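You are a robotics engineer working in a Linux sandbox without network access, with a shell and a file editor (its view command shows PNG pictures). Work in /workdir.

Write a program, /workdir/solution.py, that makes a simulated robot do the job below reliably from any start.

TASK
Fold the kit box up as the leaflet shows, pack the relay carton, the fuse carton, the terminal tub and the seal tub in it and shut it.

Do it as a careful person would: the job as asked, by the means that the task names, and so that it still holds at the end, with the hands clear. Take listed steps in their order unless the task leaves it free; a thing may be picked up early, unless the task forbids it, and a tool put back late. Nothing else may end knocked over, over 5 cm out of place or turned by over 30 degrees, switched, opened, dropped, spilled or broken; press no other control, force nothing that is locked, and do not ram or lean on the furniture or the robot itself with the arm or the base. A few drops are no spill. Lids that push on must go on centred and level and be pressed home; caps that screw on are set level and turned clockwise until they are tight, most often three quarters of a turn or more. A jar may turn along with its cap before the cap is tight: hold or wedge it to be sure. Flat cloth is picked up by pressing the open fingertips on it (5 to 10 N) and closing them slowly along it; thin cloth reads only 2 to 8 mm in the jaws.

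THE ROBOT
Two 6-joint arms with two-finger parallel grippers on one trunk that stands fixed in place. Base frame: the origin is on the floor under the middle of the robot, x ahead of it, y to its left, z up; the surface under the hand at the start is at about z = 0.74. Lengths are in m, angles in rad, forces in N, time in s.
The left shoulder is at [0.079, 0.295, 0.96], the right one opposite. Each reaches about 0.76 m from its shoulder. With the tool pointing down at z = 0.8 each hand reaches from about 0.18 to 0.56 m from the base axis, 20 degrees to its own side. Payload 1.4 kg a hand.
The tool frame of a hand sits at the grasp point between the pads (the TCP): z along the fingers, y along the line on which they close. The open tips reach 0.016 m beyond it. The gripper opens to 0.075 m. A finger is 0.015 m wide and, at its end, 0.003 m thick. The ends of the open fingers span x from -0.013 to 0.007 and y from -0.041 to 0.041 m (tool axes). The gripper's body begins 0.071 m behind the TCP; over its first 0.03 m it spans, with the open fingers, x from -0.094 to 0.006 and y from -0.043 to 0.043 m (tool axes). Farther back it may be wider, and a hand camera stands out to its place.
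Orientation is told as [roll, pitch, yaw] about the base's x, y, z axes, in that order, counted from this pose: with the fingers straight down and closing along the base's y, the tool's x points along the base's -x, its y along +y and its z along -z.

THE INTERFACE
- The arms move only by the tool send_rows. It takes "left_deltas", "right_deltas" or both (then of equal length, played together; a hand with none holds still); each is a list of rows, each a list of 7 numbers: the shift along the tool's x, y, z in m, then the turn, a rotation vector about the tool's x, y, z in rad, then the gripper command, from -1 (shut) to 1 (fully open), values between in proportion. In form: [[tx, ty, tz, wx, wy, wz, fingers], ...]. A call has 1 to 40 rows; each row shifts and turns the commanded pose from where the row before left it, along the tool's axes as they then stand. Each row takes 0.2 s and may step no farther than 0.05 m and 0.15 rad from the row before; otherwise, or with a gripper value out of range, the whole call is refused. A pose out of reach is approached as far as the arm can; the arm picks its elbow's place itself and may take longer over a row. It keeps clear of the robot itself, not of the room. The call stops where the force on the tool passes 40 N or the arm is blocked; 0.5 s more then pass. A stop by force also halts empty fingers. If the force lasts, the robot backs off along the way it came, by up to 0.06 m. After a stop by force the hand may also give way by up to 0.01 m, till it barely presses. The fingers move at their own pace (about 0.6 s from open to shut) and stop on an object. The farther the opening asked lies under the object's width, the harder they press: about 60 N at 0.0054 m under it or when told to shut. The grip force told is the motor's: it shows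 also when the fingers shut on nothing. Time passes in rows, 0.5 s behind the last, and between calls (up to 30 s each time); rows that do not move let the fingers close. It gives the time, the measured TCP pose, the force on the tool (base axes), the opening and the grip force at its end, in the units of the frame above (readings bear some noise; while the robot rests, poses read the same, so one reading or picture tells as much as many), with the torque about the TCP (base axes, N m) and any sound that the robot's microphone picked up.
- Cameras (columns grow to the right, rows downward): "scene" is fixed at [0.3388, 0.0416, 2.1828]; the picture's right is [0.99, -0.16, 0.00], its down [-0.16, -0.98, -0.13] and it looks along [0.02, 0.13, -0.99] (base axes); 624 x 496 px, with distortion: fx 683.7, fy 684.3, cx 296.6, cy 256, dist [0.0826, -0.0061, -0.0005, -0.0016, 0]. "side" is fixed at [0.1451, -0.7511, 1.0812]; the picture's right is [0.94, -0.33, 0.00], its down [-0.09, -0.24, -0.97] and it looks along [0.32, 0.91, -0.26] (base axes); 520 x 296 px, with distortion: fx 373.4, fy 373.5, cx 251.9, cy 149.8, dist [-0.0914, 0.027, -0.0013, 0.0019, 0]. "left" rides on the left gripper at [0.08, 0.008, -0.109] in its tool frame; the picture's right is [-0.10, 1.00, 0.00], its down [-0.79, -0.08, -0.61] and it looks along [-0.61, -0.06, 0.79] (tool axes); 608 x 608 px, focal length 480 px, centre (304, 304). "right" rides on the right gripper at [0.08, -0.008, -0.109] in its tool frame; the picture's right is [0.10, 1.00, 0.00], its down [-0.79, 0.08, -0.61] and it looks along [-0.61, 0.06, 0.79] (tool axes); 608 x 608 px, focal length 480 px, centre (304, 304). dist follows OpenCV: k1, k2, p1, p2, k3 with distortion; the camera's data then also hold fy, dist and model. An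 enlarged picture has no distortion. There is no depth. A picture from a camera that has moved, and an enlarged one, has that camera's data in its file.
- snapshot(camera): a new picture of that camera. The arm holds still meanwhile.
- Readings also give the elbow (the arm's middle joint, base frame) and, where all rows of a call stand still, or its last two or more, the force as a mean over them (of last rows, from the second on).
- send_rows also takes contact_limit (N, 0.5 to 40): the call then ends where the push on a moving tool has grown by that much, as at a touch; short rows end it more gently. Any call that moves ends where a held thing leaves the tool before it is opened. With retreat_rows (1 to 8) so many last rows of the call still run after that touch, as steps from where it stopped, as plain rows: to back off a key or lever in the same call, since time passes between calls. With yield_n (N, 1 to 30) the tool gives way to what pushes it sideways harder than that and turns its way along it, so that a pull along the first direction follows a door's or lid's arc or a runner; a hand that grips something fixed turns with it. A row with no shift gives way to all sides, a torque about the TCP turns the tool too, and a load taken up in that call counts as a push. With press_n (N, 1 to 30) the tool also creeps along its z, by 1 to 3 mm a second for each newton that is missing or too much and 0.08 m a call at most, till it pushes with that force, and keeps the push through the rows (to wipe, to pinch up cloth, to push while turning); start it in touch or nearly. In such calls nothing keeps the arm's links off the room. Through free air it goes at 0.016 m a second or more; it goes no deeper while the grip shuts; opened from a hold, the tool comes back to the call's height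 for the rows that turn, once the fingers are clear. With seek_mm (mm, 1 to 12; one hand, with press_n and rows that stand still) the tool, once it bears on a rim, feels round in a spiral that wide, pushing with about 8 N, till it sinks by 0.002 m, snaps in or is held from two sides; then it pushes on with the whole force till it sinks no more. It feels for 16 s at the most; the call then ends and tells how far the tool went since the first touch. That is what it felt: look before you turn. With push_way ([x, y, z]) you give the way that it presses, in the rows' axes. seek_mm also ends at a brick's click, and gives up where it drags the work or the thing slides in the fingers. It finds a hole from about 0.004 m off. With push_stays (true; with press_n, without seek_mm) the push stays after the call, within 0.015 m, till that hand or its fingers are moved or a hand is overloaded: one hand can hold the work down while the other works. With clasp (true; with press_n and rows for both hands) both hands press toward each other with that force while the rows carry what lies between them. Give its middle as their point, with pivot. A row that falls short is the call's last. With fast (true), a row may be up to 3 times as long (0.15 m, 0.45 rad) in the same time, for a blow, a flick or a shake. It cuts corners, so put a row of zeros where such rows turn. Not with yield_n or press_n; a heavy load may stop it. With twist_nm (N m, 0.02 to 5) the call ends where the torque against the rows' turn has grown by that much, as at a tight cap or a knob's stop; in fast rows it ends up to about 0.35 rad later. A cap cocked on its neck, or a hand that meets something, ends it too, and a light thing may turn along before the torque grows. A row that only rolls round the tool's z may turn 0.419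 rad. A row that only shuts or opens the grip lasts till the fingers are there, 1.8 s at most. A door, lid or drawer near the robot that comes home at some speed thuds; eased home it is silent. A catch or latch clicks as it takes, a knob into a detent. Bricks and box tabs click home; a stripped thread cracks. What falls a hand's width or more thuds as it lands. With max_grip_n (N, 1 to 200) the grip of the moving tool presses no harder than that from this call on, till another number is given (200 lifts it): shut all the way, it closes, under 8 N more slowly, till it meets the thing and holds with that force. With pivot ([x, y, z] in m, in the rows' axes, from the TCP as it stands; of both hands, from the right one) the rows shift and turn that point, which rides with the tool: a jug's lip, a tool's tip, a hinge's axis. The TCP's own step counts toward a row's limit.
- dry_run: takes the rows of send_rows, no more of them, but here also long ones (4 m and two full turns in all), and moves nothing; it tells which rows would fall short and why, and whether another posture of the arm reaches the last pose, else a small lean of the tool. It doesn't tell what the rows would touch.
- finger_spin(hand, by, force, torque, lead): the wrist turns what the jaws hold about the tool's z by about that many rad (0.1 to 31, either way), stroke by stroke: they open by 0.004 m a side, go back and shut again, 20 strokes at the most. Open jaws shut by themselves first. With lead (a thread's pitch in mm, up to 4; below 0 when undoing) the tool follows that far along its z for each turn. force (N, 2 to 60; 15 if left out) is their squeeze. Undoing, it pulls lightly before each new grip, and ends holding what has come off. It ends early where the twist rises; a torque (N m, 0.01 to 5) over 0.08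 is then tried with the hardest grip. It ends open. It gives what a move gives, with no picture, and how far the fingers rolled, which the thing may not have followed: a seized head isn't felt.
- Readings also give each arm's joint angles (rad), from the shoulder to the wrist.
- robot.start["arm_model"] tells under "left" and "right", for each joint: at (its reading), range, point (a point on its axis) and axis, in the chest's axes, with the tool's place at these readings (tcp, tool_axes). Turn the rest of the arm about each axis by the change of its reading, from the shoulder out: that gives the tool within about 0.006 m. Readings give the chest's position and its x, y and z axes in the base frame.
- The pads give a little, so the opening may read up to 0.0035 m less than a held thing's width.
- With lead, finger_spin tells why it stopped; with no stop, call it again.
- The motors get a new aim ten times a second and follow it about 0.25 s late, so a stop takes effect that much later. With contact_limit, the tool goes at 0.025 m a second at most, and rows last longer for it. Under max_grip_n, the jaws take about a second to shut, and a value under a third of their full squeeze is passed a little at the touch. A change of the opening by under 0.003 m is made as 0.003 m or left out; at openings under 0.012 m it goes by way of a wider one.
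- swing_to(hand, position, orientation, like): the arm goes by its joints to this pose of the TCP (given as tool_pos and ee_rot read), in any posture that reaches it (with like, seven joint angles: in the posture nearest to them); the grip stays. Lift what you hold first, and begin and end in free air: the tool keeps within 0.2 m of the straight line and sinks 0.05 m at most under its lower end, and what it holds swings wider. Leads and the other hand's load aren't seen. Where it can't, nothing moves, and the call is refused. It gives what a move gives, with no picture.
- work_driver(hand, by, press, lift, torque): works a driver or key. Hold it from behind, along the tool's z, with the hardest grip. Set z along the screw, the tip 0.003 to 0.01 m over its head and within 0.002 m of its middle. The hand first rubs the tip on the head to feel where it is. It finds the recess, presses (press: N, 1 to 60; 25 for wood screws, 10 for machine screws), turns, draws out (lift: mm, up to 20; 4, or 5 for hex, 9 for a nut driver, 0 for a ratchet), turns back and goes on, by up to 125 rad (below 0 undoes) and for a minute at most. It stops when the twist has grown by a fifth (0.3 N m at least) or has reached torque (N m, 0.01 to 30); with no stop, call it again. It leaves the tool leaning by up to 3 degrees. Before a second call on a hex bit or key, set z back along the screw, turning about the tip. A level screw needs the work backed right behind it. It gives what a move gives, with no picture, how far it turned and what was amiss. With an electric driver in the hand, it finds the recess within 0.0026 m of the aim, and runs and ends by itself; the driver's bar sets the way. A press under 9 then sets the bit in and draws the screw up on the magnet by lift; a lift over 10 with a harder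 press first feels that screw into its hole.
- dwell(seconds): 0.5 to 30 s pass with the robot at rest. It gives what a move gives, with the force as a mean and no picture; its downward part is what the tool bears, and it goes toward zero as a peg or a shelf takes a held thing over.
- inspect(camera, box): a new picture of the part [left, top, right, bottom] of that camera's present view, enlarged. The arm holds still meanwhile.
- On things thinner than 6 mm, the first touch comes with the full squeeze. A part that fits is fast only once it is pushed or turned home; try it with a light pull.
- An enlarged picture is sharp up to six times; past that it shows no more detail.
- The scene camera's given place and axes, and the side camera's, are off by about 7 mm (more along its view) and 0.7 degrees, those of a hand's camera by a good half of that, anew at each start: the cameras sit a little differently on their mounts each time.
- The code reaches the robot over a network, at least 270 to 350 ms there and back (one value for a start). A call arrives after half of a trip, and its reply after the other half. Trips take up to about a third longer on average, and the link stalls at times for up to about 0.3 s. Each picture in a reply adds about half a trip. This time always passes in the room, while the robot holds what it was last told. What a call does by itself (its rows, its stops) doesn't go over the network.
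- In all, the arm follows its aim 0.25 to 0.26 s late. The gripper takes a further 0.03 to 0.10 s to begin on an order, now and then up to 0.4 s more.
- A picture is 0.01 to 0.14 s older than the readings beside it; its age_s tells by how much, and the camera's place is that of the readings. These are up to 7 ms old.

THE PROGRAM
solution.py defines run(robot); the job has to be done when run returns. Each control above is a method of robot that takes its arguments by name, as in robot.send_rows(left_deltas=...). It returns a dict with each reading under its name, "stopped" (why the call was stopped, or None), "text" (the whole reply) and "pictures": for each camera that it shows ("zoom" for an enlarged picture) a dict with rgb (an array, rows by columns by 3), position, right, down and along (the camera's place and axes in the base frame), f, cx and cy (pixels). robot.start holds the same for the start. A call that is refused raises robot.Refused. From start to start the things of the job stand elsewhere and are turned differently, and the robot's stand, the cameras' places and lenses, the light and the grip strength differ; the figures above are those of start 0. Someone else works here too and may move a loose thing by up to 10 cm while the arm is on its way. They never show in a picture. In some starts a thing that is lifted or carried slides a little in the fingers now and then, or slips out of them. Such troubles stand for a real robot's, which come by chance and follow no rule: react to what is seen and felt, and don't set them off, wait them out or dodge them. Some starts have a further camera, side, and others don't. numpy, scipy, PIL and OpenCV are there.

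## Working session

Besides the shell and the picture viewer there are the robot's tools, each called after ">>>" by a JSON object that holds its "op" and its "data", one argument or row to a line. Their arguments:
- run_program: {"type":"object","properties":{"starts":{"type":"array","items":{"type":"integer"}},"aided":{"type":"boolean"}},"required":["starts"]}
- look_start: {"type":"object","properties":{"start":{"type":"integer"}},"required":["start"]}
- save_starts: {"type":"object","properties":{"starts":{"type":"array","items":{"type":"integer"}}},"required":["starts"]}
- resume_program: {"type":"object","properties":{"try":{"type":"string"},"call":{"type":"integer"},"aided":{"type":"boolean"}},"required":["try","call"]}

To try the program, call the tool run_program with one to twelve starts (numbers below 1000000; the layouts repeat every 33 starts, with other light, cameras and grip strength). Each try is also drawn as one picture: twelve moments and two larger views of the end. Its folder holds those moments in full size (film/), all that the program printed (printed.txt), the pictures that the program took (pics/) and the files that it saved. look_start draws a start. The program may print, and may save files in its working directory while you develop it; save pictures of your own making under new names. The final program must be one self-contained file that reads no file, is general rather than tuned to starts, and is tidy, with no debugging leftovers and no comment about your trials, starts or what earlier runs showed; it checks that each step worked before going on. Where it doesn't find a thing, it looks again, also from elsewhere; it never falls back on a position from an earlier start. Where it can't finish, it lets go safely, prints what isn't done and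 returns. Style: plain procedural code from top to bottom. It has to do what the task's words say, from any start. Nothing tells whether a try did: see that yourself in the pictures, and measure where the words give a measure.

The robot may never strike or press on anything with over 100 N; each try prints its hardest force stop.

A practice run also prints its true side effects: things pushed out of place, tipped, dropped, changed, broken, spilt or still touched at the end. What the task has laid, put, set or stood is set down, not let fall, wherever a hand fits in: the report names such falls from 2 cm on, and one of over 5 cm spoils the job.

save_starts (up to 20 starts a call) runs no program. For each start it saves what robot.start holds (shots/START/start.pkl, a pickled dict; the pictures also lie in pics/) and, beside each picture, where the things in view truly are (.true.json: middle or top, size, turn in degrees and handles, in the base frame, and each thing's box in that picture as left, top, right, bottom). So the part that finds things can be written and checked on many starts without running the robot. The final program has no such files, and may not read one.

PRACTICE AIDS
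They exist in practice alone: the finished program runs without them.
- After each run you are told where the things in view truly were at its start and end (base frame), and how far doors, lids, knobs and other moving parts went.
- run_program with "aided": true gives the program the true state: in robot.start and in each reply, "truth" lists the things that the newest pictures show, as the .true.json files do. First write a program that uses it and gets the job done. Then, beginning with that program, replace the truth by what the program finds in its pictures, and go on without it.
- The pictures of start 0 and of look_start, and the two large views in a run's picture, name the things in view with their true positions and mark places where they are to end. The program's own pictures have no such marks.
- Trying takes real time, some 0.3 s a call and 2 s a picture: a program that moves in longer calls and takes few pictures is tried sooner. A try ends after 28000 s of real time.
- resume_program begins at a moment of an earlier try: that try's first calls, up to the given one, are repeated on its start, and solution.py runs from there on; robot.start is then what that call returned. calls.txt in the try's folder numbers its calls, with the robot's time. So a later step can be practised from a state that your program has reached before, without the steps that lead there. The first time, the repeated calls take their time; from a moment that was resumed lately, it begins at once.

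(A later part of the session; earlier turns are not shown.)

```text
    return frame(M[:3, :3].T, -M[:3, :3].T @ M[:3, 3])


def apply(M, p):
    return np.asarray(p, float) @ M[:3, :3].T + M[:3, 3]


def shifted(M, d):
    return frame(M[:3, :3], M[:3, 3] + d)


def between(A, B, s):
    turn = rotvec(A[:3, :3].T @ B[:3, :3])
    return frame(A[:3, :3] @ rotmat(s * turn), A[:3, 3] + s * (B[:3, 3] - A[:3, 3]))


def apart(A, B):
    return np.linalg.norm(A[:3, 3] - B[:3, 3]), np.linalg.norm(rotvec(A[:3, :3].T @ B[:3, :3]))


def unit(v):
    return v / np.maximum(np.linalg.norm(v, axis=-1, keepdims=True), 1e-12)


def wrap(a):
    return (a + np.pi) % (2 * np.pi) - np.pi


# ---------------------------------------------------------------- the arms
# Joint angles count from "upper arm upright, forearm level, tool down", alike for both arms.

DOWN = np.diag([-1.0, 1, -1])
SHOULDER = {'left': np.array([0.06, 0.3, 0.96]), 'right': np.array([0.06, -0.3, 0.96])}
Q_LOW = np.array([-2.0, -1.535, -1.535, -3.106, -1.535, -2.059])
Q_HIGH = np.array([2.0, 2.059, 1.483, -0.035, 1.535, 2.059]) + [0, 0, 0, 0, 0, 0]
UPPER, FORE = 0.264, np.hypot(0.245, 0.06)
WRIST_TO_TCP = np.array([-0.044, 0, -0.1663])
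FRICTION_LAG = np.array([0.004, 0.013, 0.008, 0.005, 0.008, 0.006])
STIFFNESS = np.array([72.0, 75, 70, 8.7, 9, 9])
PLAY = 0.003
TIP = frame(p=(0.001, 0, 0.016))


def links(hand, q):
    """Tool pose, and a point and the axis of each joint."""
    R1 = rz(q[0])
    p2 = SHOULDER[hand] + R1 @ [0.02, 0, 0]
    p3 = p2 + R1 @ ry(q[1]) @ [0, 0, UPPER]
    p4 = p3 + R1 @ ry(q[1] + q[2]) @ [0.245, 0, 0.06]
    R4 = R1 @ ry(q[1] + q[2] + q[3])
    wrist = p4 + R4 @ [0, 0, -0.074]
    R6 = R4 @ rx(-q[4]) @ rz(-q[5])
    points = np.array([SHOULDER[hand], p2, p3, p4, wrist, wrist])
    axes = np.array([R1[:, 2], R1[:, 1], R1[:, 1], R1[:, 1], -R4[:, 0], -R6[:, 2]])
    return frame(R6 @ DOWN, wrist + R6 @ WRIST_TO_TCP), points, axes


def fk(hand, q):
    return links(hand, q)[0]


def ik(hand, M):
    R6 = M[:3, :3] @ DOWN
    w = M[:3, 3] - R6 @ WRIST_TO_TCP - SHOULDER[hand]
    q1 = np.arctan2(w[1], w[0])
    L = rz(-q1) @ R6
    pitch, side, roll = np.arctan2(L[0, 2], L[2, 2]), np.arcsin(np.clip(L[1, 2], -1, 1)), -np.arctan2(L[1, 0], L[1, 1])
    x, z = np.hypot(w[0], w[1]) - 0.02 + 0.074 * np.sin(pitch), w[2] + 0.074 * np.cos(pitch)
    d = np.hypot(x, z)
    q2 = np.arctan2(x, z) - np.arccos(np.clip((UPPER ** 2 + d * d - FORE ** 2) / (2 * UPPER * d), -1, 1))
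    elbow = np.arccos(np.clip((UPPER ** 2 + FORE ** 2 - d * d) / (2 * UPPER * FORE), -1, 1))
    q3 = np.pi - elbow - np.arctan2(0.245, 0.06)
    return np.array([q1, q2, q3, pitch - q2 - q3, side, roll])


def push_torques(hand, q, force):
    """The joint torques with which the fingertips push with this force."""
    M, points, axes = links(hand, q)
    return np.cross(axes, apply(M, TIP[:3, 3]) - points) @ force


def weight_torques(hand, q):
    M, points, axes = links(hand, q)
    centres = np.array([(points[1] + points[2]) / 2, (points[2] + points[3]) / 2, points[3], points[4],
                        apply(M, [-0.044, 0, -0.1])])
    loads = 9.8 * np.array([1.5, 1.0, 0.45, 0.35, 0.8])
    moments = [loads[max(j - 1, 0):] @ (centres[max(j - 1, 0):] - points[j]) for j in range(6)]
    return np.array([m[0] * a[1] - m[1] * a[0] for m, a in zip(moments, axes)])


# ---------------------------------------------------------------- the blank (mm; +y points to the lid)

def mirrored(outline):
    return [(-x, y) for x, y in outline[::-1]]


def both_halves(outline):
    return outline + mirrored(outline)


CARD = 0.003
SIDE = [(86.5, -63.2), (129.3, -63.2), (129.3, 63.2), (86.5, 63.2)]
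FRONT_EAR = [(89.3, -63.2), (89.3, -118), (117.3, -118), (127.2, -98.4), (127.2, -63.2)]
BACK_EAR = [(89.3, 63.2), (127.2, 63.2), (127.2, 93.8), (117.3, 113.4), (89.3, 113.4)]
WING = [(82.2, 116), (88.5, 117.3), (95.5, 121.8), (103, 129.7), (110, 141), (116.6, 154.2), (116.6, 212.5), (82.2, 226)]
SLOT = [(29.2, -61.3), (29.2, -56.8), (65.6, -56.8), (65.6, -61.3)]
PANELS = {  # parent, a point of the crease, its axis, outline
    'base': ('base', (0, 0), (0, 0), both_halves([(86.5, -66.5), (86.5, 66.5)])),
    'rside': ('base', (86.5, 0), (0, -1), SIDE),
    'lside': ('base', (-86.5, 0), (0, 1), mirrored(SIDE)),
    'rfe': ('rside', (0, -63.2), (-1, 0), FRONT_EAR),
    'lfe': ('lside', (0, -63.2), (-1, 0), mirrored(FRONT_EAR)),
    'rbe': ('rside', (0, 63.2), (1, 0), BACK_EAR),
    'lbe': ('lside', (0, 63.2), (1, 0), mirrored(BACK_EAR)),
    'front': ('base', (0, -66.5), (-1, 0), both_halves([(87.6, -109.5), (87.6, -71), (86.3, -66.5)])),
    'top': ('front', (0, -109.5), (-1, 0), both_halves([(83.4, -116.4), (83.4, -109.5)])),
    'inner': ('top', (0, -116.4), (-1, 0), both_halves([(29.9, -156.2), (31.8, -159.2), (62.8, -159.2),
                                                        (64.9, -156.2), (80.5, -156.2), (83.4, -116.4)])),
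    'back': ('base', (0, 66.5), (1, 0), both_halves([(86.2, 66.5), (86.2, 109.8)])),
    'lid': ('back', (0, 109.8), (1, 0), both_halves([(82.2, 109.8), (82.2, 232.7)])),
    'rwing': ('lid', (82.2, 0), (0, -1), WING),
    'lwing': ('lid', (-82.2, 0), (0, 1), mirrored(WING)),
    'flap': ('lid', (0, 232.7), (1, 0), both_halves([(77, 232.7), (65.5, 267.3)])),
}
NAMES = list(PANELS)
PARENT = [NAMES.index(p[0]) for p in PANELS.values()]
CREASE_AT = np.array([(*p[1], 0) for p in PANELS.values()]) * MM
CREASE_AXIS = np.array([(*p[2], 0) for p in PANELS.values()], float)
OUTLINES = [np.array(p[3]) * MM for p in PANELS.values()]
SLOTS = [np.array(SLOT) * MM, np.array(mirrored(SLOT)) * MM]
CARRIED_BY = np.zeros((len(NAMES), len(NAMES)))
for _i in range(1, len(NAMES)):
    CARRIED_BY[_i] = CARRIED_BY[PARENT[_i]]
    CARRIED_BY[_i, _i] = 1


def panel_frames(B, angles):
    """For each panel, the map from the flat blank to the room."""
    F = [B]
    for i in range(1, len(NAMES)):
        R = rotmat(CREASE_AXIS[i] * angles[i - 1])
        F.append(F[PARENT[i]] @ frame(R, CREASE_AT[i] - R @ CREASE_AT[i]))
    return np.array(F)


def rim_points(step):
    panel, point, normal = [], [], []
    for i, outline in list(enumerate(OUTLINES)) + [(0, slot) for slot in SLOTS]:
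        for a, b in zip(outline, np.roll(outline, -1, 0)):
            n = max(1, int(np.linalg.norm(b - a) / step))
            along = unit(b - a)
            for s in (np.arange(n) + 0.5) / n:
                panel.append(i)
                point.append([*(a + s * (b - a)), 0])
                normal.append([along[1], -along[0], 0])
    return np.array(panel), np.array(point), np.array(normal)


RIM_PANEL, RIM_POINT, RIM_NORMAL = rim_points(0.002)


def within(outline, xy):
    a, b = outline[None], np.roll(outline, -1, 0)[None]
    x, y = xy[:, :1], xy[:, 1:2]
    crossing = a[..., 0] + (b[..., 0] - a[..., 0]) * (y - a[..., 1]) / (b[..., 1] - a[..., 1] + 1e-15)
    return (((a[..., 1] > y) != (b[..., 1] > y)) & (x < crossing)).sum(1) % 2 == 1


def first_hit(F, eye, X):
    """Share of the way from the eye to each point at which card is met (inf: none)."""
    best = np.full(len(X), np.inf)
    for i, outline in enumerate(OUTLINES):
        o, d = apply(inv(F[i]), eye), (X - eye) @ F[i, :3, :3]
        low, high = outline.min(0), outline.max(0)
        for z in (-CARD / 2, 0, CARD / 2):
            s = (z - o[2]) / (d[:, 2] + 1e-12)
            xy = o[:2] + s[:, None] * d[:, :2]
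            k = np.nonzero((s > 0) & (s < best) & (xy > low).all(1) & (xy < high).all(1))[0]
            k = k[within(outline, xy[k])]
            if i == 0:
                k = k[~(within(SLOTS[0], xy[k]) | within(SLOTS[1], xy[k]))]
            best[k] = s[k]
    return best


# ---------------------------------------------------------------- what is estimated
# One Gaussian holds the box's pose, its fold angles, the scene camera's error and the arms' errors.

BOX, FOLDS, SCENE = slice(0, 6), slice(6, 20), slice(20, 26)
ARM = {'left': slice(26, 59), 'right': slice(59, 92)}
MOUNT, OFFSET, SAG, SLACK, LENS, WANDER = (slice(0, 6), slice(6, 12), slice(12, 15), slice(15, 21), slice(21, 27),
                                           slice(27, 33))
WANDER_SIGMA = 0.002


def start_estimate():
    mean, sigma = np.zeros(33), np.zeros(33)
    sigma[MOUNT] = [0.02, 0.02, 0.01, 0.01, 0.01, 0.005]
    sigma[OFFSET] = [0.02, 0.02, 0.02, 0.07, 0.04, 0.06]
    mean[SAG], sigma[SAG] = [0, 0.004, 0.008], [0.002, 0.003, 0.006]
    mean[SLACK], sigma[SLACK] = [0.003, 0.001, 0.001, 0.001, 0.002, 0.0015], 0.0012
    sigma[LENS] = [0.003] * 3 + [0.006] * 3
    sigma[WANDER] = WANDER_SIGMA
    S.x = np.r_[0.4, 0, TABLE + CARD / 2, np.zeros(23), mean, mean]
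    S.P = np.diag(np.r_[1, 1, 1e-4, 1e-3, 1e-3, 1, [0.003] * 14, [0.006] * 3 + [0.01] * 3, sigma, sigma] ** 2)


def box_pose(x=None):
    x = S.x if x is None else x
    return frame(rotmat([x[3], x[4], 0]) @ rz(x[5]), x[:3])


def fold(name):
    return S.x[5 + NAMES.index(name)] / DEG


def expect(name, degrees, doubt):
    """Forget what is known of a fold, and expect it about here."""
    i = 5 + NAMES.index(name)
    S.P[i, :] = S.P[:, i] = 0
    S.x[i], S.P[i, i] = degrees * DEG, (doubt * DEG) ** 2


def box_may_have_moved(shift, turn):
    for i, doubt in ((0, shift), (1, shift), (5, turn)):
        S.P[i, i] += doubt ** 2


def joint_errors(e, hand, q, slack):
    sag = np.r_[0, e[SAG], 0, 0] * weight_torques(hand, q)
    return e[OFFSET] + e[WANDER] + sag - e[SLACK] * slack


def mount(e):
    return frame(rotmat(e[MOUNT][3:]), e[MOUNT][:3])


def tool(hand, x=None):
    """Where the tool truly is."""
    e, q = (S.x if x is None else x)[ARM[hand]], S.q[hand]
    return mount(e) @ fk(hand, q + joint_errors(e, hand, q, S.slack[hand]))


def tip(hand):
    """The tool's frame, moved to the middle between the fingertips."""
    return tool(hand) @ TIP


def joints_for(hand, M, slack=np.zeros(6)):
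    """The joint readings that truly put the fingertips at M."""
    e = S.x[ARM[hand]]
    true = ik(hand, inv(mount(e)) @ M @ inv(TIP))
    return true - joint_errors(e, hand, true - e[OFFSET], slack)


def camera_pose(camera, picture, x):
    u, _, v = np.linalg.svd(np.stack([picture['right'], picture['down'], picture['along']], 1))
    told = frame(u @ v, picture['position'])
    if camera == 'scene':
        return told @ frame(rotmat(x[SCENE][3:]), x[SCENE][:3])
    lens = x[ARM[camera]][LENS]
    return tool(camera, x) @ CAMERA_ON_TOOL[camera] @ frame(rotmat(lens[3:]), lens[:3])


def camera_on_tool(side):
    along = unit(np.array([-0.6092, -0.0596 * side, 0.7908]))
    right = unit(np.cross([0, 0, 1], along)) * -1
    return frame(np.stack([right, np.cross(along, right), along], 1), [0.0801, 0.0078 * side, -0.1092])


CAMERA_ON_TOOL = {'left': camera_on_tool(1), 'right': camera_on_tool(-1)}


def camera_jacobian(camera, picture, x):
    C, J = camera_pose(camera, picture, x), np.zeros((6, len(x)))
    block = SCENE if camera == 'scene' else ARM[camera]
    for i in range(block.start, block.stop):
        moved = x.copy()
        moved[i] += 1e-5
        D = camera_pose(camera, picture, moved)
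        W = D[:3, :3] @ C[:3, :3].T
        J[:, i] = np.r_[D[:3, 3] - C[:3, 3], W[2, 1], W[0, 2], W[1, 0]] / 1e-5
    return J


def project(picture, C, X):
    c = (X - C[:3, 3]) @ C[:3, :3]
    z = np.maximum(c[..., 2], 1e-3)
    x, y = c[..., 0] / z, c[..., 1] / z
    if 'dist' in picture:
        k1, k2, p1, p2, k3 = picture['dist']
        r = np.minimum(x * x + y * y, 1.5)
        g = 1 + r * (k1 + r * (k2 + r * k3))
        x, y = x * g + 2 * p1 * x * y + p2 * (r + 2 * x * x), y * g + p1 * (r + 2 * y * y) + 2 * p2 * x * y
    return np.stack([picture['cx'] + picture['f'] * x, picture['cy'] + picture.get('fy', picture['f']) * y], -1) - 0.5


def fuse(H, residual):
    """Kalman update with residuals that are scaled to unit noise."""
    gain = S.P @ H.T @ np.linalg.inv(H @ S.P @ H.T + np.eye(len(H)))
    S.x = S.x + gain @ residual
    S.P = S.P - gain @ H @ S.P
    S.P = (S.P + S.P.T) / 2


# ---------------------------------------------------------------- pictures

def hues(camera, picture):
    """Smoothed picture, its log red/green and blue/green with the colour cast taken out, and its brightness."""
    image = cv2.GaussianBlur(picture['rgb'].astype(np.float32), (0, 0), 0.8)
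    red, blue = (np.log((image[..., k] + 4) / (image[..., 1] + 4)) for k in (0, 2))
    bench = (red < -0.13) & (red > -0.42) & (abs(blue + 0.17) < 0.2) & (image[..., 1] > 55)
    if bench.mean() > 0.08:
        S.cast[camera] = np.median(red[bench]) + 0.25, np.median(blue[bench]) + 0.18, np.median(image[..., 1][bench])
    cast = S.cast.get(camera, (0, 0, 100))
    return image, red - cast[0], blue - cast[1], image[..., 1] / cast[2]


def gripper_parts(width):
    """The gripper as convex lumps of points in the tool's frame."""
    def lump(xs, ys, zs):
        return np.array([(x, y, z) for x in xs for y in ys for z in zs], float)
    parts = [lump((-101, 7), (-44, 44), (-66, -92)), lump((-76, -12), (-32, 32), (-92, -200)),
             lump((-15, 100), (-22, 22), (-112, -140))]
    cuts = [(16, -5, 2.2), (-12, -30, 7), (-30, -46, 13), (-44, -62, 19), (-57, -96, 27), (-68, -98, 33)]
    for side in (-1, 1):
        inner = side * width / MM / 2
        for pair in zip(cuts, cuts[1:]):
            parts.append(np.vstack([lump((x, 7), (inner, inner + side * thick), (z,)) for z, x, thick in pair]))
    return [part * MM for part in parts]


def hands_mask(camera, picture, C):
    mask = np.zeros(picture['rgb'].shape[:2], np.uint8)
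    for hand in HANDS:
        parts = gripper_parts(S.now[hand + '_gripper_width'])
        for part in parts[:1] + parts[3:] if hand == camera else parts:
            X = apply(tool(hand), part)
            depth = (X - C[:3, 3]) @ C[:3, 2]
            if depth.min() > 0.01:
                hull = cv2.convexHull(project(picture, C, X).round().astype(np.int32))
                cv2.fillConvexPoly(mask, hull, 1)
                cv2.polylines(mask, [hull], True, 1, int(2 + 0.004 * picture['f'] / depth.mean()))
< truncated lines 397-418 >
...array(red.shape[::-1]) - 5).all(1))
    u, n = u[keep][::2], n[keep][::2]
    steps = np.arange(-3, 3.1, 0.5)
    profile = sample(image[..., 0] - image[..., 1] * np.exp(S.cast.get(camera, (0,))[0] - 0.25),
                     u[:, None] + steps[None, :, None] * n[:, None])
    share = ((profile - profile[:, -1:]) / np.maximum(profile[:, :1] - profile[:, -1:], 1)).clip(0, 1)
    return u + (0.5 * share.sum(1) - 3.25)[:, None] * n, n


def outline_in_view(picture, C, F):
    """The box's silhouette: points in the room, their panels, their pixels and their normals in the picture."""
    eye, R = C[:3, 3], F[RIM_PANEL, :3, :3]
    X = np.einsum('nij,nj->ni', R, RIM_POINT) + F[RIM_PANEL, :3, 3]
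    N, Z = np.einsum('nij,nj->ni', R, RIM_NORMAL), R[:, :, 2]
    view = eye - X
    X = X - Z * (CARD / 2 * np.sign((view * Z).sum(1) * (view * N).sum(1)))[:, None]
    along = np.cross(Z, N)
    out = unit(np.cross(along, view))
    out *= np.sign((out * N).sum(1))[:, None]
    u = project(picture, C, X)
    size = np.array(picture['rgb'].shape[1::-1])
    k = np.nonzero((u > -80).all(1) & (u < size + 80).all(1) & (-view @ C[:3, 2] > 0.03))[0]
    k = k[np.isinf(first_hit(F, eye, X[k] + 0.0005 * out[k]))]
    n = unit(project(picture, C, X[k] + MM * along[k]) - u[k])[:, ::-1] * [1, -1]
    n *= np.sign(((project(picture, C, X[k] + MM * out[k]) - u[k]) * n).sum(1))[:, None]
    return X[k], RIM_PANEL[k], u[k], n


def edge_rows(picture, C, F, X, panel, n, J_camera):
    """How far each edge point moves along its normal with each estimated figure."""
    g = np.stack([((project(picture, C, X + 1e-5 * e) - project(picture, C, X)) * n).sum(1) / 1e-5 for e in np.eye(3)], 1)
    H = -np.c_[g, np.cross(X - C[:3, 3], g)] @ J_camera
    H[:, BOX] = np.c_[g, np.cross(X - F[0, :3, 3], g)]
    for i in range(1, len(NAMES)):
        arm = X - apply(F[i], CREASE_AT[i])
        H[:, 5 + i] = CARRIED_BY[panel, i] * (np.cross(arm, g) @ (F[i, :3, :3] @ CREASE_AXIS[i]))
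    return H


def match_view(camera, picture, edges, x, reaches):
    """Pull the estimate onto the edges of one picture. Gives it, its covariance and the share of edges explained."""
    points, normals = edges
    prior = np.linalg.inv(S.P + 1e-14 * np.eye(len(x)))
    J_camera = camera_jacobian(camera, picture, x)
    info, good = prior, np.zeros(len(points))
    for reach in reaches:
        C, F = camera_pose(camera, picture, x), panel_frames(box_pose(x), x[FOLDS])
        X, panel, u, n = outline_in_view(picture, C, F)
        if len(X) < 5 or len(points) < 5:
            return x, S.P, 0.0
        pixel = picture['f'] * MM / ((X - C[:3, 3]) @ C[:3, 2])
        bend = 2 * max(reach, 3) * np.median(pixel)
        far, k = cKDTree(np.c_[u, bend * n]).query(np.c_[points, bend * normals])
        miss = ((points - u[k]) * n[k]).sum(1)
        scale = np.maximum(reach * pixel[k], 1.0)
        near = far < 2.5 * scale + 1.5 * pixel[k] + 0.2 * bend
        H = edge_rows(picture, C, F, X, panel, n, J_camera)[k]
        noise = (0.4 ** 2 + (0.25 * pixel[k]) ** 2 + (0.15 * scale) ** 2) * (4 + 4 * pixel[k])
        step = np.zeros(len(x))
        for _ in range(3):
            good = near / (1 + ((miss - H @ step) / scale) ** 2) ** 2
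            info = prior + (H.T * (good / noise)) @ H
            step = np.linalg.solve(info, (H.T * (good / noise)) @ miss + prior @ (S.x - x))
        x = x + step
    P = np.linalg.inv(info)
    return x, (P + P.T) / 2, good.mean()


def absorb(camera, picture, reach=6.0, tries=1, least=0.45):
    """Update the estimate from a picture; reach is how far (mm) its edges may lie from where they are expected."""
    edges = card_edges(camera, picture, camera_pose(camera, picture, S.x))
    reaches = list(np.geomspace(reach, 1.0, max(3, int(3.5 * np.log(reach))))) + [0.8, 0.8]
    best = None
    for k in range(tries):
        guess = S.x if k == 0 else S.rng.multivariate_normal(S.x, S.P, check_valid='ignore')
        result = match_view(camera, picture, edges, guess, reaches)
        best = result if best is None or result[2] > best[2] else best
        if best[2] > 0.75:
            break
    S.last_fit = best[2], len(edges[0])
    if best[2] < least:
        return False
    S.x, S.P = best[:2]
    return True


def take(camera):
    reply = S.robot.snapshot(camera=camera)
    note(reply)
    return reply['pictures'][camera]


def take_close(centre, radius):
    """An enlarged picture from the scene camera of the place about a point."""
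    whole = S.scene
    C = camera_pose('scene', whole, S.x)
    u = project(whole, C, np.asarray(centre, float))
    half = radius * whole['f'] / np.linalg.norm(centre - C[:3, 3])
    size = np.array(whole['rgb'].shape[1::-1])
    half = np.minimum(half * size / size.min(), size / 2)
    u = np.clip(u, half, size - half)
    reply = S.robot.inspect(camera='scene', box=[int(v) for v in np.r_[u - half, u + half]])
    note(reply)
    return reply['pictures']['zoom']


def look(camera, reach=6.0, tries=1):
    picture = take_close(apply(box_pose(), [0, 0.05, 0]), 0.23) if camera == 'scene' else take(camera)
    return absorb(camera, picture, reach, tries)


def plan_view(camera, picture, z, centre, radius, step):
    """Pixels of a level square at height z; rows run along y and columns along x."""
    ticks = np.arange(-radius, radius, step)
    X = np.stack([*np.meshgrid(centre[0] + ticks, centre[1] + ticks), np.full((len(ticks),) * 2, z)], -1)
    return project(picture, camera_pose(camera, picture, S.x), X).astype(np.float32), X


def search_blank(picture):
    """Find the flat blank anywhere on the bench. Gives how well it fits, from 0 to 1."""
    step, half = 0.003, 95
    _, red, blue, light = hues('scene', picture)
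    vote = card_mask(red, blue, light) * 1.0 - ((red < -0.12) & (light > 0.4))
    u, X = plan_view('scene', picture, TABLE, (0.42, 0), 0.66, step)
    votes = cv2.remap(vote.astype(np.float32), u, None, cv2.INTER_LINEAR)
    best = (-np.inf,)
    for yaw in np.arange(-180, 180, 3) * DEG:
        shape = np.zeros((2 * half + 1,) * 2, np.float32)
        for outline in OUTLINES:
            cv2.fillPoly(shape, [(outline @ rz(yaw)[:2, :2].T / step + half).round().astype(np.int32)], 1)
        shape = 2 * shape - cv2.dilate(shape, np.ones((11, 11)))
        _, score, _, at = cv2.minMaxLoc(cv2.matchTemplate(votes, shape / abs(shape).sum(), cv2.TM_CCORR))
        best = max(best, (score, yaw, *X[at[1] + half, at[0] + half, :2]))
    for i, value, doubt in ((0, best[2], 0.02), (1, best[3], 0.02), (5, best[1], 0.1)):
        S.P[i, :] = S.P[:, i] = 0
        S.x[i], S.P[i, i] = value, doubt ** 2
    return best[0]


def absorb_fingertips(hand, picture):
    """Tie the hand camera to the open fingertips that it sees."""
    image = cv2.GaussianBlur(picture['rgb'].astype(np.float32).max(2), (0, 0), 0.8)
    rows, residual = [], []
    for side in (-1, 1):
        corner = np.array([0.0063, side * (S.now[hand + '_gripper_width'] / 2 + 0.0011), 0.0154])

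        def pixel(lens):
            return project(picture, CAMERA_ON_TOOL[hand] @ frame(rotmat(lens[3:]), lens[:3]), corner)
        lens = S.x[ARM[hand]][LENS]
        left, top = (pixel(np.zeros(6)) - [60, 55]).astype(int)
        window = image[top:top + 130, left:left + 120]
        level = (np.percentile(window, 8) + np.percentile(window, 70)) / 2
        dark = cv2.morphologyEx((window < level).astype(np.uint8), cv2.MORPH_OPEN, np.ones((3, 3)))
        _, labels, stats, _ = cv2.connectedComponentsWithStats(dark)
        ys, xs = np.nonzero(labels == 1 + stats[1:, cv2.CC_STAT_AREA].argmax())
        if not 5 < ys.min() < 110 or not 15 < (ys == ys.min() + 20).sum() < 40:
            return False
        seen = np.array([left + xs[ys < ys.min() + 4].mean(), top + ys.min()])
        H = np.zeros((2, len(S.x)))
        H[:, ARM[hand]][:, LENS] = np.stack([(pixel(lens + 1e-5 * e) - pixel(lens)) / 1e-5 for e in np.eye(6)], 1)
        rows.append(H / 0.6)
        residual.append((seen - pixel(lens)) / 0.6)
    H, residual = np.vstack(rows), np.concatenate(residual)
    if residual @ np.linalg.solve(H @ S.P @ H.T + np.eye(4), residual) > 25:
        return False
    fuse(H, residual)
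    return True


# ---------------------------------------------------------------- moving

def told_pose(reply, hand):
    return frame(Rotation.from_euler('xyz', reply[hand + '_ee_rot']).as_matrix() @ DOWN, reply[hand + '_tool_pos'])


def note(reply):
    """Take over the readings of a reply."""
    if 'left_tool_pos' not in reply:
        return
    S.now = reply
    for hand in HANDS:
        q = ik(hand, told_pose(reply, hand))
        moved = q - S.q[hand]
        S.q[hand] = q
        S.slack[hand] = np.clip(S.slack[hand] + moved / PLAY, -1, 1)
        keep = np.exp(-abs(moved).sum() / 0.5)
        i = np.arange(len(S.x))[ARM[hand]][WANDER]
        S.x[i] *= keep
        S.P[i, :] *= keep
        S.P[:, i] *= keep
        S.P[i, i] += (1 - keep ** 2) * WANDER_SIGMA ** 2


def begin(robot):
    S.robot, S.now, S.scene = robot, robot.start, robot.start['pictures']['scene']
    S.rng, S.cast = np.random.default_rng(0), {}
    S.aim = {hand: told_pose(robot.start, hand) for hand in HANDS}
    S.q = {hand: ik(hand, S.aim[hand]) for hand in HANDS}
    S.slack = {hand: np.zeros(6) for hand in HANDS}
    S.goal, S.width = {}, {hand: 75 for hand in HANDS}
    start_estimate()


def play(aims, rest=0, **options):
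    """Send each hand through its list of (commanded tool pose, opening). Gives why it was stopped, if it was."""
    tracks = {hand: [] for hand in aims}
    count = max(len(steps) for steps in aims.values())
    steps = {hand: [(S.aim[hand], 0)] + aims[hand] + aims[hand][-1:] * (count - len(aims[hand])) for hand in aims}
    for k in range(count):
        gaps = [apart(steps[hand][k][0], steps[hand][k + 1][0]) for hand in aims]
        n = int(max(max(d / 0.048, a / 0.14) for d, a in gaps)) + 1
        for hand in aims:
            (A, _), (B, width) = steps[hand][k:k + 2]
            tracks[hand] += [(between(A, B, (i + 1) / n), width) for i in range(n)]
    tracks = {hand: track + track[-1:] * rest for hand, track in tracks.items()}
    for first in range(0, len(next(iter(tracks.values()))), 40):
        rows = {}
        for hand, track in tracks.items():
            rows[hand + '_deltas'] = []
            for M, width in track[first:first + 40]:
                D = inv(S.aim[hand]) @ M
                rows[hand + '_deltas'].append([float(v) for v in (*D[:3, 3], *rotvec(D[:3, :3]), width / 37.5 - 1)])
                S.aim[hand], S.width[hand] = M, width
        reply = S.robot.send_rows(**rows, **options)
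        note(reply)
        for hand, track in tracks.items():
            lag = ik(hand, S.aim[hand]) - S.q[hand]
            way = np.array([ik(hand, M) for M, _ in track[first:first + 40]])
            S.slack[hand] = np.where(np.ptp(way, axis=0) > 0.03, np.clip(lag / FRICTION_LAG * 2, -1, 1), S.slack[hand])
        stopped = reply['stopped'] or ''
        left_over = {hand: [(S.aim[hand], S.width[hand])] for hand in HANDS}
        for hand in HANDS:
            if stopped or hand + ' hand out of reach' in reply['text']:
                S.aim[hand] = told_pose(reply, hand)
        if 'left the tool' in stopped:
            row = first + int(re.search(r'row (\d+)', stopped).group(1))
            left_over.update({hand: track[row - 1:] for hand, track in tracks.items()})
            return play(left_over, **options)
        if stopped or 'out of reach' in reply['text']:
            return stopped or 'out of reach'
    return None


Step = collections.namedtuple('Step', 'pose width force', defaults=[np.zeros(3)])


def present(hand):
    return S.goal.get(hand, Step(tip(hand), S.width[hand]))


def follow(paths, speed=0.15, turn=0.6, rest=1, **options):
    """Lead the fingertips along straight lines through the given steps, making up for the joints' friction and give."""
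    count = max(len(path) for path in paths.values())
    corners = {hand: [present(hand)] + path + path[-1:] * (count - len(path)) for hand, path in paths.items()}
    dense = {hand: [] for hand in paths}
    for k in range(count):
        seconds = 0
        for A, B in (c[k:k + 2] for c in corners.values()):
            far, angle = apart(A.pose, B.pose)
            seconds = max(seconds, far / speed, angle / turn, np.linalg.norm(B.force - A.force) / 20,
                          abs(B.width - A.width) / 100)
        n = int(seconds / 0.2) + 1
        for hand, c in corners.items():
            A, B = c[k:k + 2]
            dense[hand] += [Step(between(A.pose, B.pose, s), A.width + s * (B.width - A.width), A.force + s * (B.force - A.force))
                            for s in np.arange(1, n + 1) / n]
    aims = {}
    for hand, path in dense.items():
        before, lead, aims[hand] = joints_for(hand, corners[hand][0].pose), S.slack[hand].copy(), []
        for step in path:
            q = joints_for(hand, step.pose)
            lead = np.clip(lead + (q - before) / 0.002, -1, 1)
            give = push_torques(hand, q, step.force) / STIFFNESS
            aims[hand].append((fk(hand, q + give + lead * (FRICTION_LAG + S.x[ARM[hand]][SLACK])), np.clip(step.width, 0, 75)))
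            before = q
        S.goal[hand] = path[-1]
    stopped = play(aims, rest, **options)
    if stopped:
        for hand in paths:
            del S.goal[hand]
    return stopped


def settle(hands, tolerance=0.0008, rounds=5):
    """Nudge the joints until the fingertips rest at their goals. Gives the largest distance left."""
    for k in range(rounds + 1):
        misses = {hand: apart(tip(hand), present(hand).pose)[0] for hand in hands}
        aims = {}
        for hand in hands:
            if misses[hand] > tolerance:
                need = joints_for(hand, present(hand).pose, S.slack[hand]) - S.q[hand]
                lag = ik(hand, S.aim[hand]) - S.q[hand]
                way = np.sign(need)
                unstick = np.clip(0.8 * FRICTION_LAG - way * lag, 0, 1.6 * FRICTION_LAG) + (1 - way * S.slack[hand]) * S.x[ARM[hand]][SLACK]
                aims[hand] = [(fk(hand, S.q[hand] + lag + need + way * unstick * (abs(need) > 0.0015)), S.width[hand])]
        if not aims or k == rounds:
            return max(misses.values())
        play(aims, 1)


def set_grip(hand, width, **options):
    S.goal[hand] = present(hand)._replace(width=width)
    return play({hand: [(S.aim[hand], width)]}, **options)


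def attitude(camera, lean_to=0.0, lean=0.0):
    """Fingers down with the hand camera towards one bearing, then the hand leant towards another (degrees)."""
    axis = np.array([-np.sin(lean_to * DEG), np.cos(lean_to * DEG), 0])
    return rotmat(axis * lean * DEG) @ rz((camera - 180) * DEG) @ DOWN


def at(x, y, z, R):
    """A fingertip pose over the box: mm in the box's axes, z above the bench."""
    return frame(rz(S.x[5]), [S.x[0], S.x[1], TABLE]) @ frame(R, np.array([x, y, z]) * MM)
```

```bash
cd /workdir && cat dev/steps.py
```

```text
import core
from core import *

SIGN = {'left': -1, 'right': 1}
OTHER = {'left': 'right', 'right': 'left'}
UP = np.array([0, 0, 1.0])


def sin(degrees):
    return np.sin(degrees * DEG)


def cos(degrees):
    return np.cos(degrees * DEG)


def step(hand, place, stance, width=0, pad=None, force=(0, 0, 0)):
    """A step in the box's axes (mm, degrees, N) as told for the right hand; the left hand's is its mirror image.

    With pad (a bearing), the place is not the middle between the tips but the tip of the finger on that side.
    """
    R = attitude(*stance)
    aside = 0 if pad is None else np.sign(R[:, 1] @ [cos(pad), sin(pad), 0]) * width / 2
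    place = np.array(place) - aside * R[:, 1]
    mirror = np.diag([SIGN[hand], 1, 1])
    return Step(at(*mirror @ place, mirror @ R @ np.diag([1, SIGN[hand], 1])), width, rz(S.x[5]) @ mirror @ force)


def wait(seconds):
    note(S.robot.dwell(seconds=seconds))
    core.trace('wait')


def hold_floor(hand, x, y, press=16, stance=(-90, 0, 28), check=True):
    high = max(18, (present(hand).pose[2, 3] - TABLE) / MM)
    follow({hand: [step(hand, (x, y, z), stance) for z in (high, 18)]})
    if check:
        look(hand)
    follow({hand: [step(hand, (x, y, 3), stance, force=(0, 0, -f)) for f in (0, press)]}, 0.04)


def lift_hand(hand, z=85):
    M, width, _ = present(hand)
    follow({hand: [Step(M, width), Step(shifted(M, UP * max(TABLE + z * MM - M[2, 3], 0)), width)]})


def stand_by(hand):
    lift_hand(hand)
    follow({hand: [step(hand, (170, 0, 85), (-90, 0, 15))]})


def edge_point(radius, angle, bite, lean):
    """Distance out and height of a fingertip whose pad bears on the edge of a flap (mm)."""
    slope = min(lean, 90 - angle)
    return (radius * cos(angle) + 1.5 * sin(angle) - bite * sin(slope),
            1.5 + radius * sin(angle) - 1.5 * cos(angle) - bite * cos(slope))


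def reached(hand):
    """Where the fingertips are, in the terms of step()."""
    return (inv(at(0, 0, 0, np.eye(3))) @ core.tip(hand))[:3, 3] / MM * [SIGN[hand], 1, 1]


def prise_side(hand, grip=13):
    def P(x, z, force=(0, 0, 0)):
        return step(hand, (x, 0, z), (-90, 0, 6), 36, 0, force)
    follow({hand: [P(140, 70), P(137, 9)]})
    look(hand)
    follow({hand: [P(135, 0, (0, 0, -4)), P(129, 0, (-grip, 0, -4))]}, 0.03, rest=2)
    for z in range(15, 40, 3):
        follow({hand: [P(129, z, (-grip, 0, 0))]}, 0.02, rest=0)
        if reached(hand)[2] > 22:
            break
    x, _, z = reached(hand) + [18, 0, 0]
    follow({hand: [P(x, z), P(x, 62), P(142, 62), P(142, 9)]}, 0.1)


def push_side(hand):
    def P(angle, push):
        lean = np.interp(angle, (20, 90, 150), (25, 15, 5))
        out, z = edge_point(43, angle, np.interp(angle, (5, 60, 110), (3, 7, 10)), lean)
        rise = min(lean, 90 - angle)
        return step(hand, (86.5 + out, 0, max(z, 0)), (-90, 0, lean), 36, 0, (-push * cos(rise), 0, push * sin(rise)))
    follow({hand: [step(hand, (x, 0, 0), (-90, 0, 25), 36, 0, (-f, 0, -3)) for x, f in ((139, 0), (129, 7))]}, 0.03, rest=2)
    follow({hand: [P(a, np.interp(a, (20, 45, 70, 120, 135, 150), (8, 4, 3, 3, 5, 9))) for a in range(10, 151, 10)]}, 0.035)
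    wait(25)
    back = [P(a, 0) for a in range(135, 65, -15)]
    follow({hand: back + [step(hand, (108, 0, 70), (-90, 0, 15), 36, 0)]}, 0.05)
    expect(hand[0] + 'side', 85, 6)


def turn_ear(hand, end, last=132):
    """Swing the front (end -1) or back (end 1) ear inward."""
    def P(angle, z=22, push=0):
        c, s = cos(angle), sin(angle)
        stance = (min(90 - angle, 45), 10, 18) if end < 0 else (-90, -40, 20)
        return step(hand, (90 - 36 * s + 6 * c, end * (63.2 + 36 * c + 6 * s), z), stance, force=(-push * c, -push * end * s, 0))
    follow({hand: [P(-25, 80), P(-25)]})
    look(hand)
    follow({hand: [P(angle, push=1) for angle in np.linspace(0, last, 10)]}, 0.04)
    wait(10)
    follow({hand: [P(last - 30), P(last - 60), P(last - 65, 80)]}, 0.06)
    expect(hand[0] + ('fe' if end < 0 else 'be'), 82, 8)


def walls_and_ears():
    hold_floor('left', 34, 0, 20)
    prise_side('right')
    push_side('right')
    stand_by('left')
    hold_floor('right', 34, 0, 20)
    prise_side('left')
    push_side('left')
    turn_ear('left', 1)
    turn_ear('left', -1)
    stand_by('left')
    stand_by('right')
    hold_floor('left', 34, 0)
    turn_ear('right', 1)
    turn_ear('right', -1)


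def stance2(camera, sideways, back):
    """A stance from a lean to the hand's own side and a lean toward the front of the box."""
    return camera, np.arctan2(-back, sideways) / DEG, np.hypot(sideways, back)


def prise_front(hand, grip=9):
    def P(y, z, force=(0, 0, 0), lean=25, x=12):
        return step(hand, (x, y, z + 1.5), stance2(0, 15, lean), 24, -90, force)
    follow({hand: [P(-165, 60, lean=10, x=130), P(-168, 30, lean=10), P(-164, 8, lean=10)]})
    look(hand)
    follow({hand: [P(-162, 0, (0, 0, -4), 10), P(-156, 0, (0, grip, -4), 10)]}, 0.03, rest=2)
    follow({hand: [P(-156, 0, (0, grip, 0), 10), P(-154, 18, (0, grip, 1), 10)]}, 0.03, rest=10)
    follow({hand: [P(-155, 10, (0, 4, 0), 10), P(-156, 5, (0, 1, 0), 10), P(-159, 4, lean=10), P(-168, 5, lean=10)]}, 0.02)
    follow({hand: [P(-164, 0, (0, 0, -3)), P(-156, 0, (0, 6, -3))]}, 0.03, rest=2)
    follow({hand: [P(y, z, (0, f, 2.5)) for y, z, f in ((-153, 18, 6), (-146, 32, 5), (-134, 46, 4), (-118, 60, 3))]}, 0.03, rest=5)
    follow({hand: [P(-134, 46), P(-152, 30), P(-170, 20)]}, 0.03)
    expect('front', 18, 6)


def hold_side(hand, press=18):
    """Pinch a side wall, set it upright and press the box down by it."""
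    def P(x, z, width, lean, push=(0, 0, 0)):
        return step(hand, (x, -3, z), stance2(-90, lean, -11), width, force=push)
    follow({hand: [P(104, 85, 40, 10), P(94, 25, 40, 10)]})
    look(hand)
    follow({hand: [P(86.5, 10, 24, 0), P(86.5, 4, 0, 0), P(86.5, 3, 0, 0, (-2, 0, -press))]}, 0.03, rest=2)
    expect(hand[0] + 'side', 90, 2)


def roll_point(front, top, inner, bite, lean):
    """Where a fingertip bears on the outside of the inner wall near its edge, and the slope of that contact."""
    angles = np.cumsum([front, top, inner])
    slope = min(lean, 90 - angles[2])
    y = -66.5 - cos(angles) @ [43, 6.9, 39.8] - 1.5 * sin(angles[2]) + bite * sin(slope)
    z = 1.5 + sin(angles) @ [43, 6.9, 39.8] - 1.5 * cos(angles[2]) - bite * cos(slope)
    return y, z, slope


ROLL = [  # front, top, inner, lean, opening, push
    (8, 0, 0, 25, 0, 0), (16, 4, 3, 25, 0, 5), (28, 7, 6, 25, 0, 4), (42, 7, 6, 25, 0, 3), (58, 6, 5, 22, 0, 2.5),
    (75, 6, 5, 18, 14, 2.5), (90, 8, 7, 12, 24, 3), (92, 18, 14, 8, 32, 7), (92, 42, 10, 4, 36, 5), (92, 66, 9, 0, 38, 5),
    (91, 85, 12, 0, 38, 8), (91, 92, 25, 0, 35, 11), (90, 92, 45, 0, 30, 7), (90, 92, 62, 0, 24, 3), (90, 90, 75, 0, 18, 1)]


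def roll_front(hand, first=0, last=99):
    path = []
    for front, top, inner, lean, width, push in ROLL[first:last]:
        y, z, slope = roll_point(front, top, inner, 13, lean - 10)
        path.append(step(hand, (26, y - 3 * max(cos(slope), 0), max(z, 3)), stance2(0, 30 - 0.5 * lean, lean), width, 90,
                         (0, push * cos(slope), push * sin(slope))))
    follow({hand: path}, 0.04)


def on_blank(name, place, **folds):
    """A point of a panel (mm, as told on the flat blank) and the panel's axes, in the box's axes, at these folds."""
    angles = S.x[FOLDS].copy()
    for key, degrees in folds.items():
        angles[NAMES.index(key) - 1] = degrees * DEG
    F = panel_frames(frame(p=(0, 0, CARD / 2)), angles)[NAMES.index(name)]
    return apply(F, np.array(place) * MM) / MM, F[:3, :3]


def posed(hand, place, R, width, force=(0, 0, 0)):
    mirror = np.diag([SIGN[hand], 1, 1])
    return Step(at(*mirror @ place, mirror @ R @ np.diag([1, SIGN[hand], 1])), width, rz(S.x[5]) @ mirror @ force)


def pinch(hand, name, place, bearing, camera, width, back_off=0, force=(0, 0, 0), **folds):
    """A step with the jaws about a panel's faces, the fingers pointing along a bearing of the flat blank."""
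    point, axes = on_blank(name, (*place, 0), **folds)
    z = np.array([cos(bearing), sin(bearing), 0])
    x = camera * np.cross(UP, z)
    R = axes @ np.stack([x, np.cross(z, x), z], 1)
    return posed(hand, point - back_off * R[:, 2], R, width, force)


def shift_box(hand, x, y, yaw, rise):
    """Carry the pinched box to another place on the bench, ending this high (mm)."""
    grip = inv(at(0, 0, 0, np.eye(3))) @ present(hand).pose
    S.x[0], S.x[1], S.x[5] = x, y, yaw * DEG
    follow({hand: [Step(at(0, 0, rise, np.eye(3)) @ grip, 0)]}, 0.05, 0.3)


def raise_lid(x, y, yaw):
    def wall(z, width):
        return step('left', (87, 20, z), stance2(-90, 0, 8), width)

    def under(back, lid, out=0, push=0):
        angle = back + lid
        point, _ = on_blank('lid', (96 + out, np.interp(angle, (30, 90), (168, 196)), -1.5), back=back, lid=lid)
        point += [0, 7 * sin(angle), -18 * max(cos(angle), 0)]
        point[2] = max(point[2], 2)
        return step('right', point, stance2(-90, 52, 12), 0, force=(0, -push * sin(angle), push * cos(angle)))
    follow({'left': [wall(85, 30), wall(55, 30)]})
    look('left')
    follow({'left': [wall(22, 30)]}, 0.08)
    set_grip('left', 0)
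    follow({'left': [wall(57, 0)]}, 0.05)
    shift_box('left', x, y, yaw, 0)
    beside = under(0, 0, 45)
    follow({'right': [beside._replace(pose=shifted(beside.pose, UP * 0.08)), beside, under(0, 0)]}, 0.1)
    follow({'left': [wall(26, 0)]}, 0.05)
    set_grip('left', 30)
    follow({'left': [wall(70, 30)]})
    hold_floor('left', 32, -12, 18, stance2(20, 26, 14), False)
    follow({'right': [under(b, 5, 0, f) for b, f in ((10, 3), (20, 3), (35, 2), (50, 1.5), (65, 1.5), (80, 1.5), (92, 2))]}, 0.05)
    follow({'right': [under(91, a, 0, f) for a, f in ((15, 4), (28, 4), (40, 3))]}, 0.05)
    wait(10)
    follow({'right': [under(b, a) for b, a in ((75, 30), (60, 24), (45, 15))] + [under(42, 12, 45)]}, 0.06)
    expect('back', 48, 6)
    expect('lid', 20, 6)


def sloped(slope):
    """The folds of back wall and lid when the lid is drawn from its rest to this slope."""
    extra = slope - fold('back') - fold('lid')
    return {'back': fold('back') + 0.6 * extra, 'lid': fold('lid') + 0.4 * extra}


def take_lid(hand, name, place, bearing, upright=86):
    """Put the open jaws about a panel of the leaning lid, draw the lid upright with them and shut them."""
    def P(slope, width, back_off=0):
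        there, held = (pinch(hand, name, place, bearing, 1, width, **sloped(s), **{name: 0}).pose for s in (slope, upright))
        R = rz(-SIGN[hand] * 0.45 * (upright - slope) * DEG) @ held[:3, :3]
        return Step(frame(R, there[:3, 3] - back_off * MM * R[:, 2]), width)
    leaning = fold('back') + fold('lid')
    follow({hand: [P(leaning - 2, 60, 55)]})
    look(hand)
    follow({hand: [P(leaning - 2, 60), P((leaning + upright) / 2, 44), P(upright, 16)]}, 0.07)
    set_grip(hand, 0)


def on_wing(hand, wing, width=0, back_off=0):
    return pinch(hand, 'rwing', (100, 176), 204, 1, width, back_off, **sloped(86), rwing=wing)


def on_flap(hand, width=0, back_off=0, flap=0, slope=86, place=(52, 220), bearing=215):
    return pinch(hand, 'flap', place, bearing, 1, width, back_off, **sloped(slope), flap=flap)


def astride(hand, x, front, width, push=0):
    """The jaws astride the upright lid's side edge, the front pad this far before the lid."""
    middle, _ = on_blank('lid', (x, 164, front - width / 2), **sloped(86))
    there = posed(hand, middle, np.eye(3), width, (-push, 0, 0))
    return there._replace(pose=frame(on_wing(hand, 0).pose[:3, :3], there.pose[:3, 3]))


def fold_wing(hand, last=117):
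    """Twist a wing inward, then slide the jaws over the lid's edge, so that they lay it over against the lid."""
    follow({hand: [on_wing(hand, 0, 40, 45), on_wing(hand, 0, 40), on_wing(hand, 0, 14)]}, 0.08)
    set_grip(hand, 0)
    follow({hand: [on_wing(hand, a) for a in np.linspace(0, last, 9)]}, 0.05, 0.4, rest=15)
    follow({hand: [on_wing(hand, a) for a in (100, 84, 68)]}, 0.05, 0.4)
    set_grip(hand, 24)
    follow({hand: [on_wing(hand, 68, 24, 36), on_wing(hand, 34, 30, 38), astride(hand, 130, 22, 38), astride(hand, 104, 22, 38)]}, 0.08)
    settle([hand], 0.0015, 3)
    follow({hand: [astride(hand, 92, 22, 38), astride(hand, 79, 22, 38, 1.5)]}, 0.03)
    follow({hand: [astride(hand, 70, 22, 30, 2), astride(hand, 52, 22, 26, 2), astride(hand, 52, 13.5, 15)]}, 0.03)
    wait(5)
    follow({hand: [astride(hand, 52, 38, 42), astride(hand, 100, 38, 56), astride(hand, 132, 38, 56)]}, 0.05)
    expect(hand[0] + 'wing', 93, 6)


def hand_over_flap(hand, back_off, **grasp):
    follow({hand: [on_flap(hand, 30, back_off, **grasp), on_flap(hand, 30, 0, **grasp), on_flap(hand, 14, 0, **grasp)]}, 0.08)
    set_grip(hand, 0)
    set_grip(OTHER[hand], 30)
    follow({OTHER[hand]: [on_flap(OTHER[hand], 30, 70)]}, 0.08)


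def fold_flap(hand, last=120):
    def P(flap, slope, width=0, back_off=0):
        return on_flap(hand, width, back_off, flap, slope, (50, 257), 229)
    follow({hand: [P(a, np.interp(a, (0, 20, 120), (86, 80, 41))) for a in np.linspace(0, last, 12)]}, 0.05, 0.4)
    wait(8)
    follow({hand: [P(last * 0.8, 54), P(last * 0.58, 64)]}, 0.05, 0.4)
    set_grip(hand, 18)
    follow({hand: [P(last * 0.58, 64, 18, 50)]}, 0.06)
    expect('flap', 0.58 * last, 8)
    expect('back', 41, 6)
    expect('lid', 20, 6)


def fold_wings_and_flap():
    take_lid('right', 'flap', (52, 220), 215)
    lift_hand('left')
    follow({'left': [step('left', (170, 0, 100), (-60, 0, 40))]})
    fold_wing('left')
    hand_over_flap('left', 62)
    fold_wing('right')
    hand_over_flap('right', 38, place=(50, 257), bearing=229)
    follow({'left': [step('left', (170, 0, 120), (-20, 0, 40))]})
    hold_floor('left', 36, -12, 18, stance2(20, 27, 14), False)
    fold_flap('right')


def on_lid(hand, back, lid, push=0, x=60, along=75, clear=0):
    slope = back + lid
    point, axes = on_blank('lid', (x, 109.8 + along, -1.5 - clear - np.interp(slope, (100, 180), (7, 2))), back=back, lid=lid)
    return step(hand, point, stance2(-90, np.interp(slope, (100, 180), (52, 35)), 12), force=push * axes[:, 2])
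```

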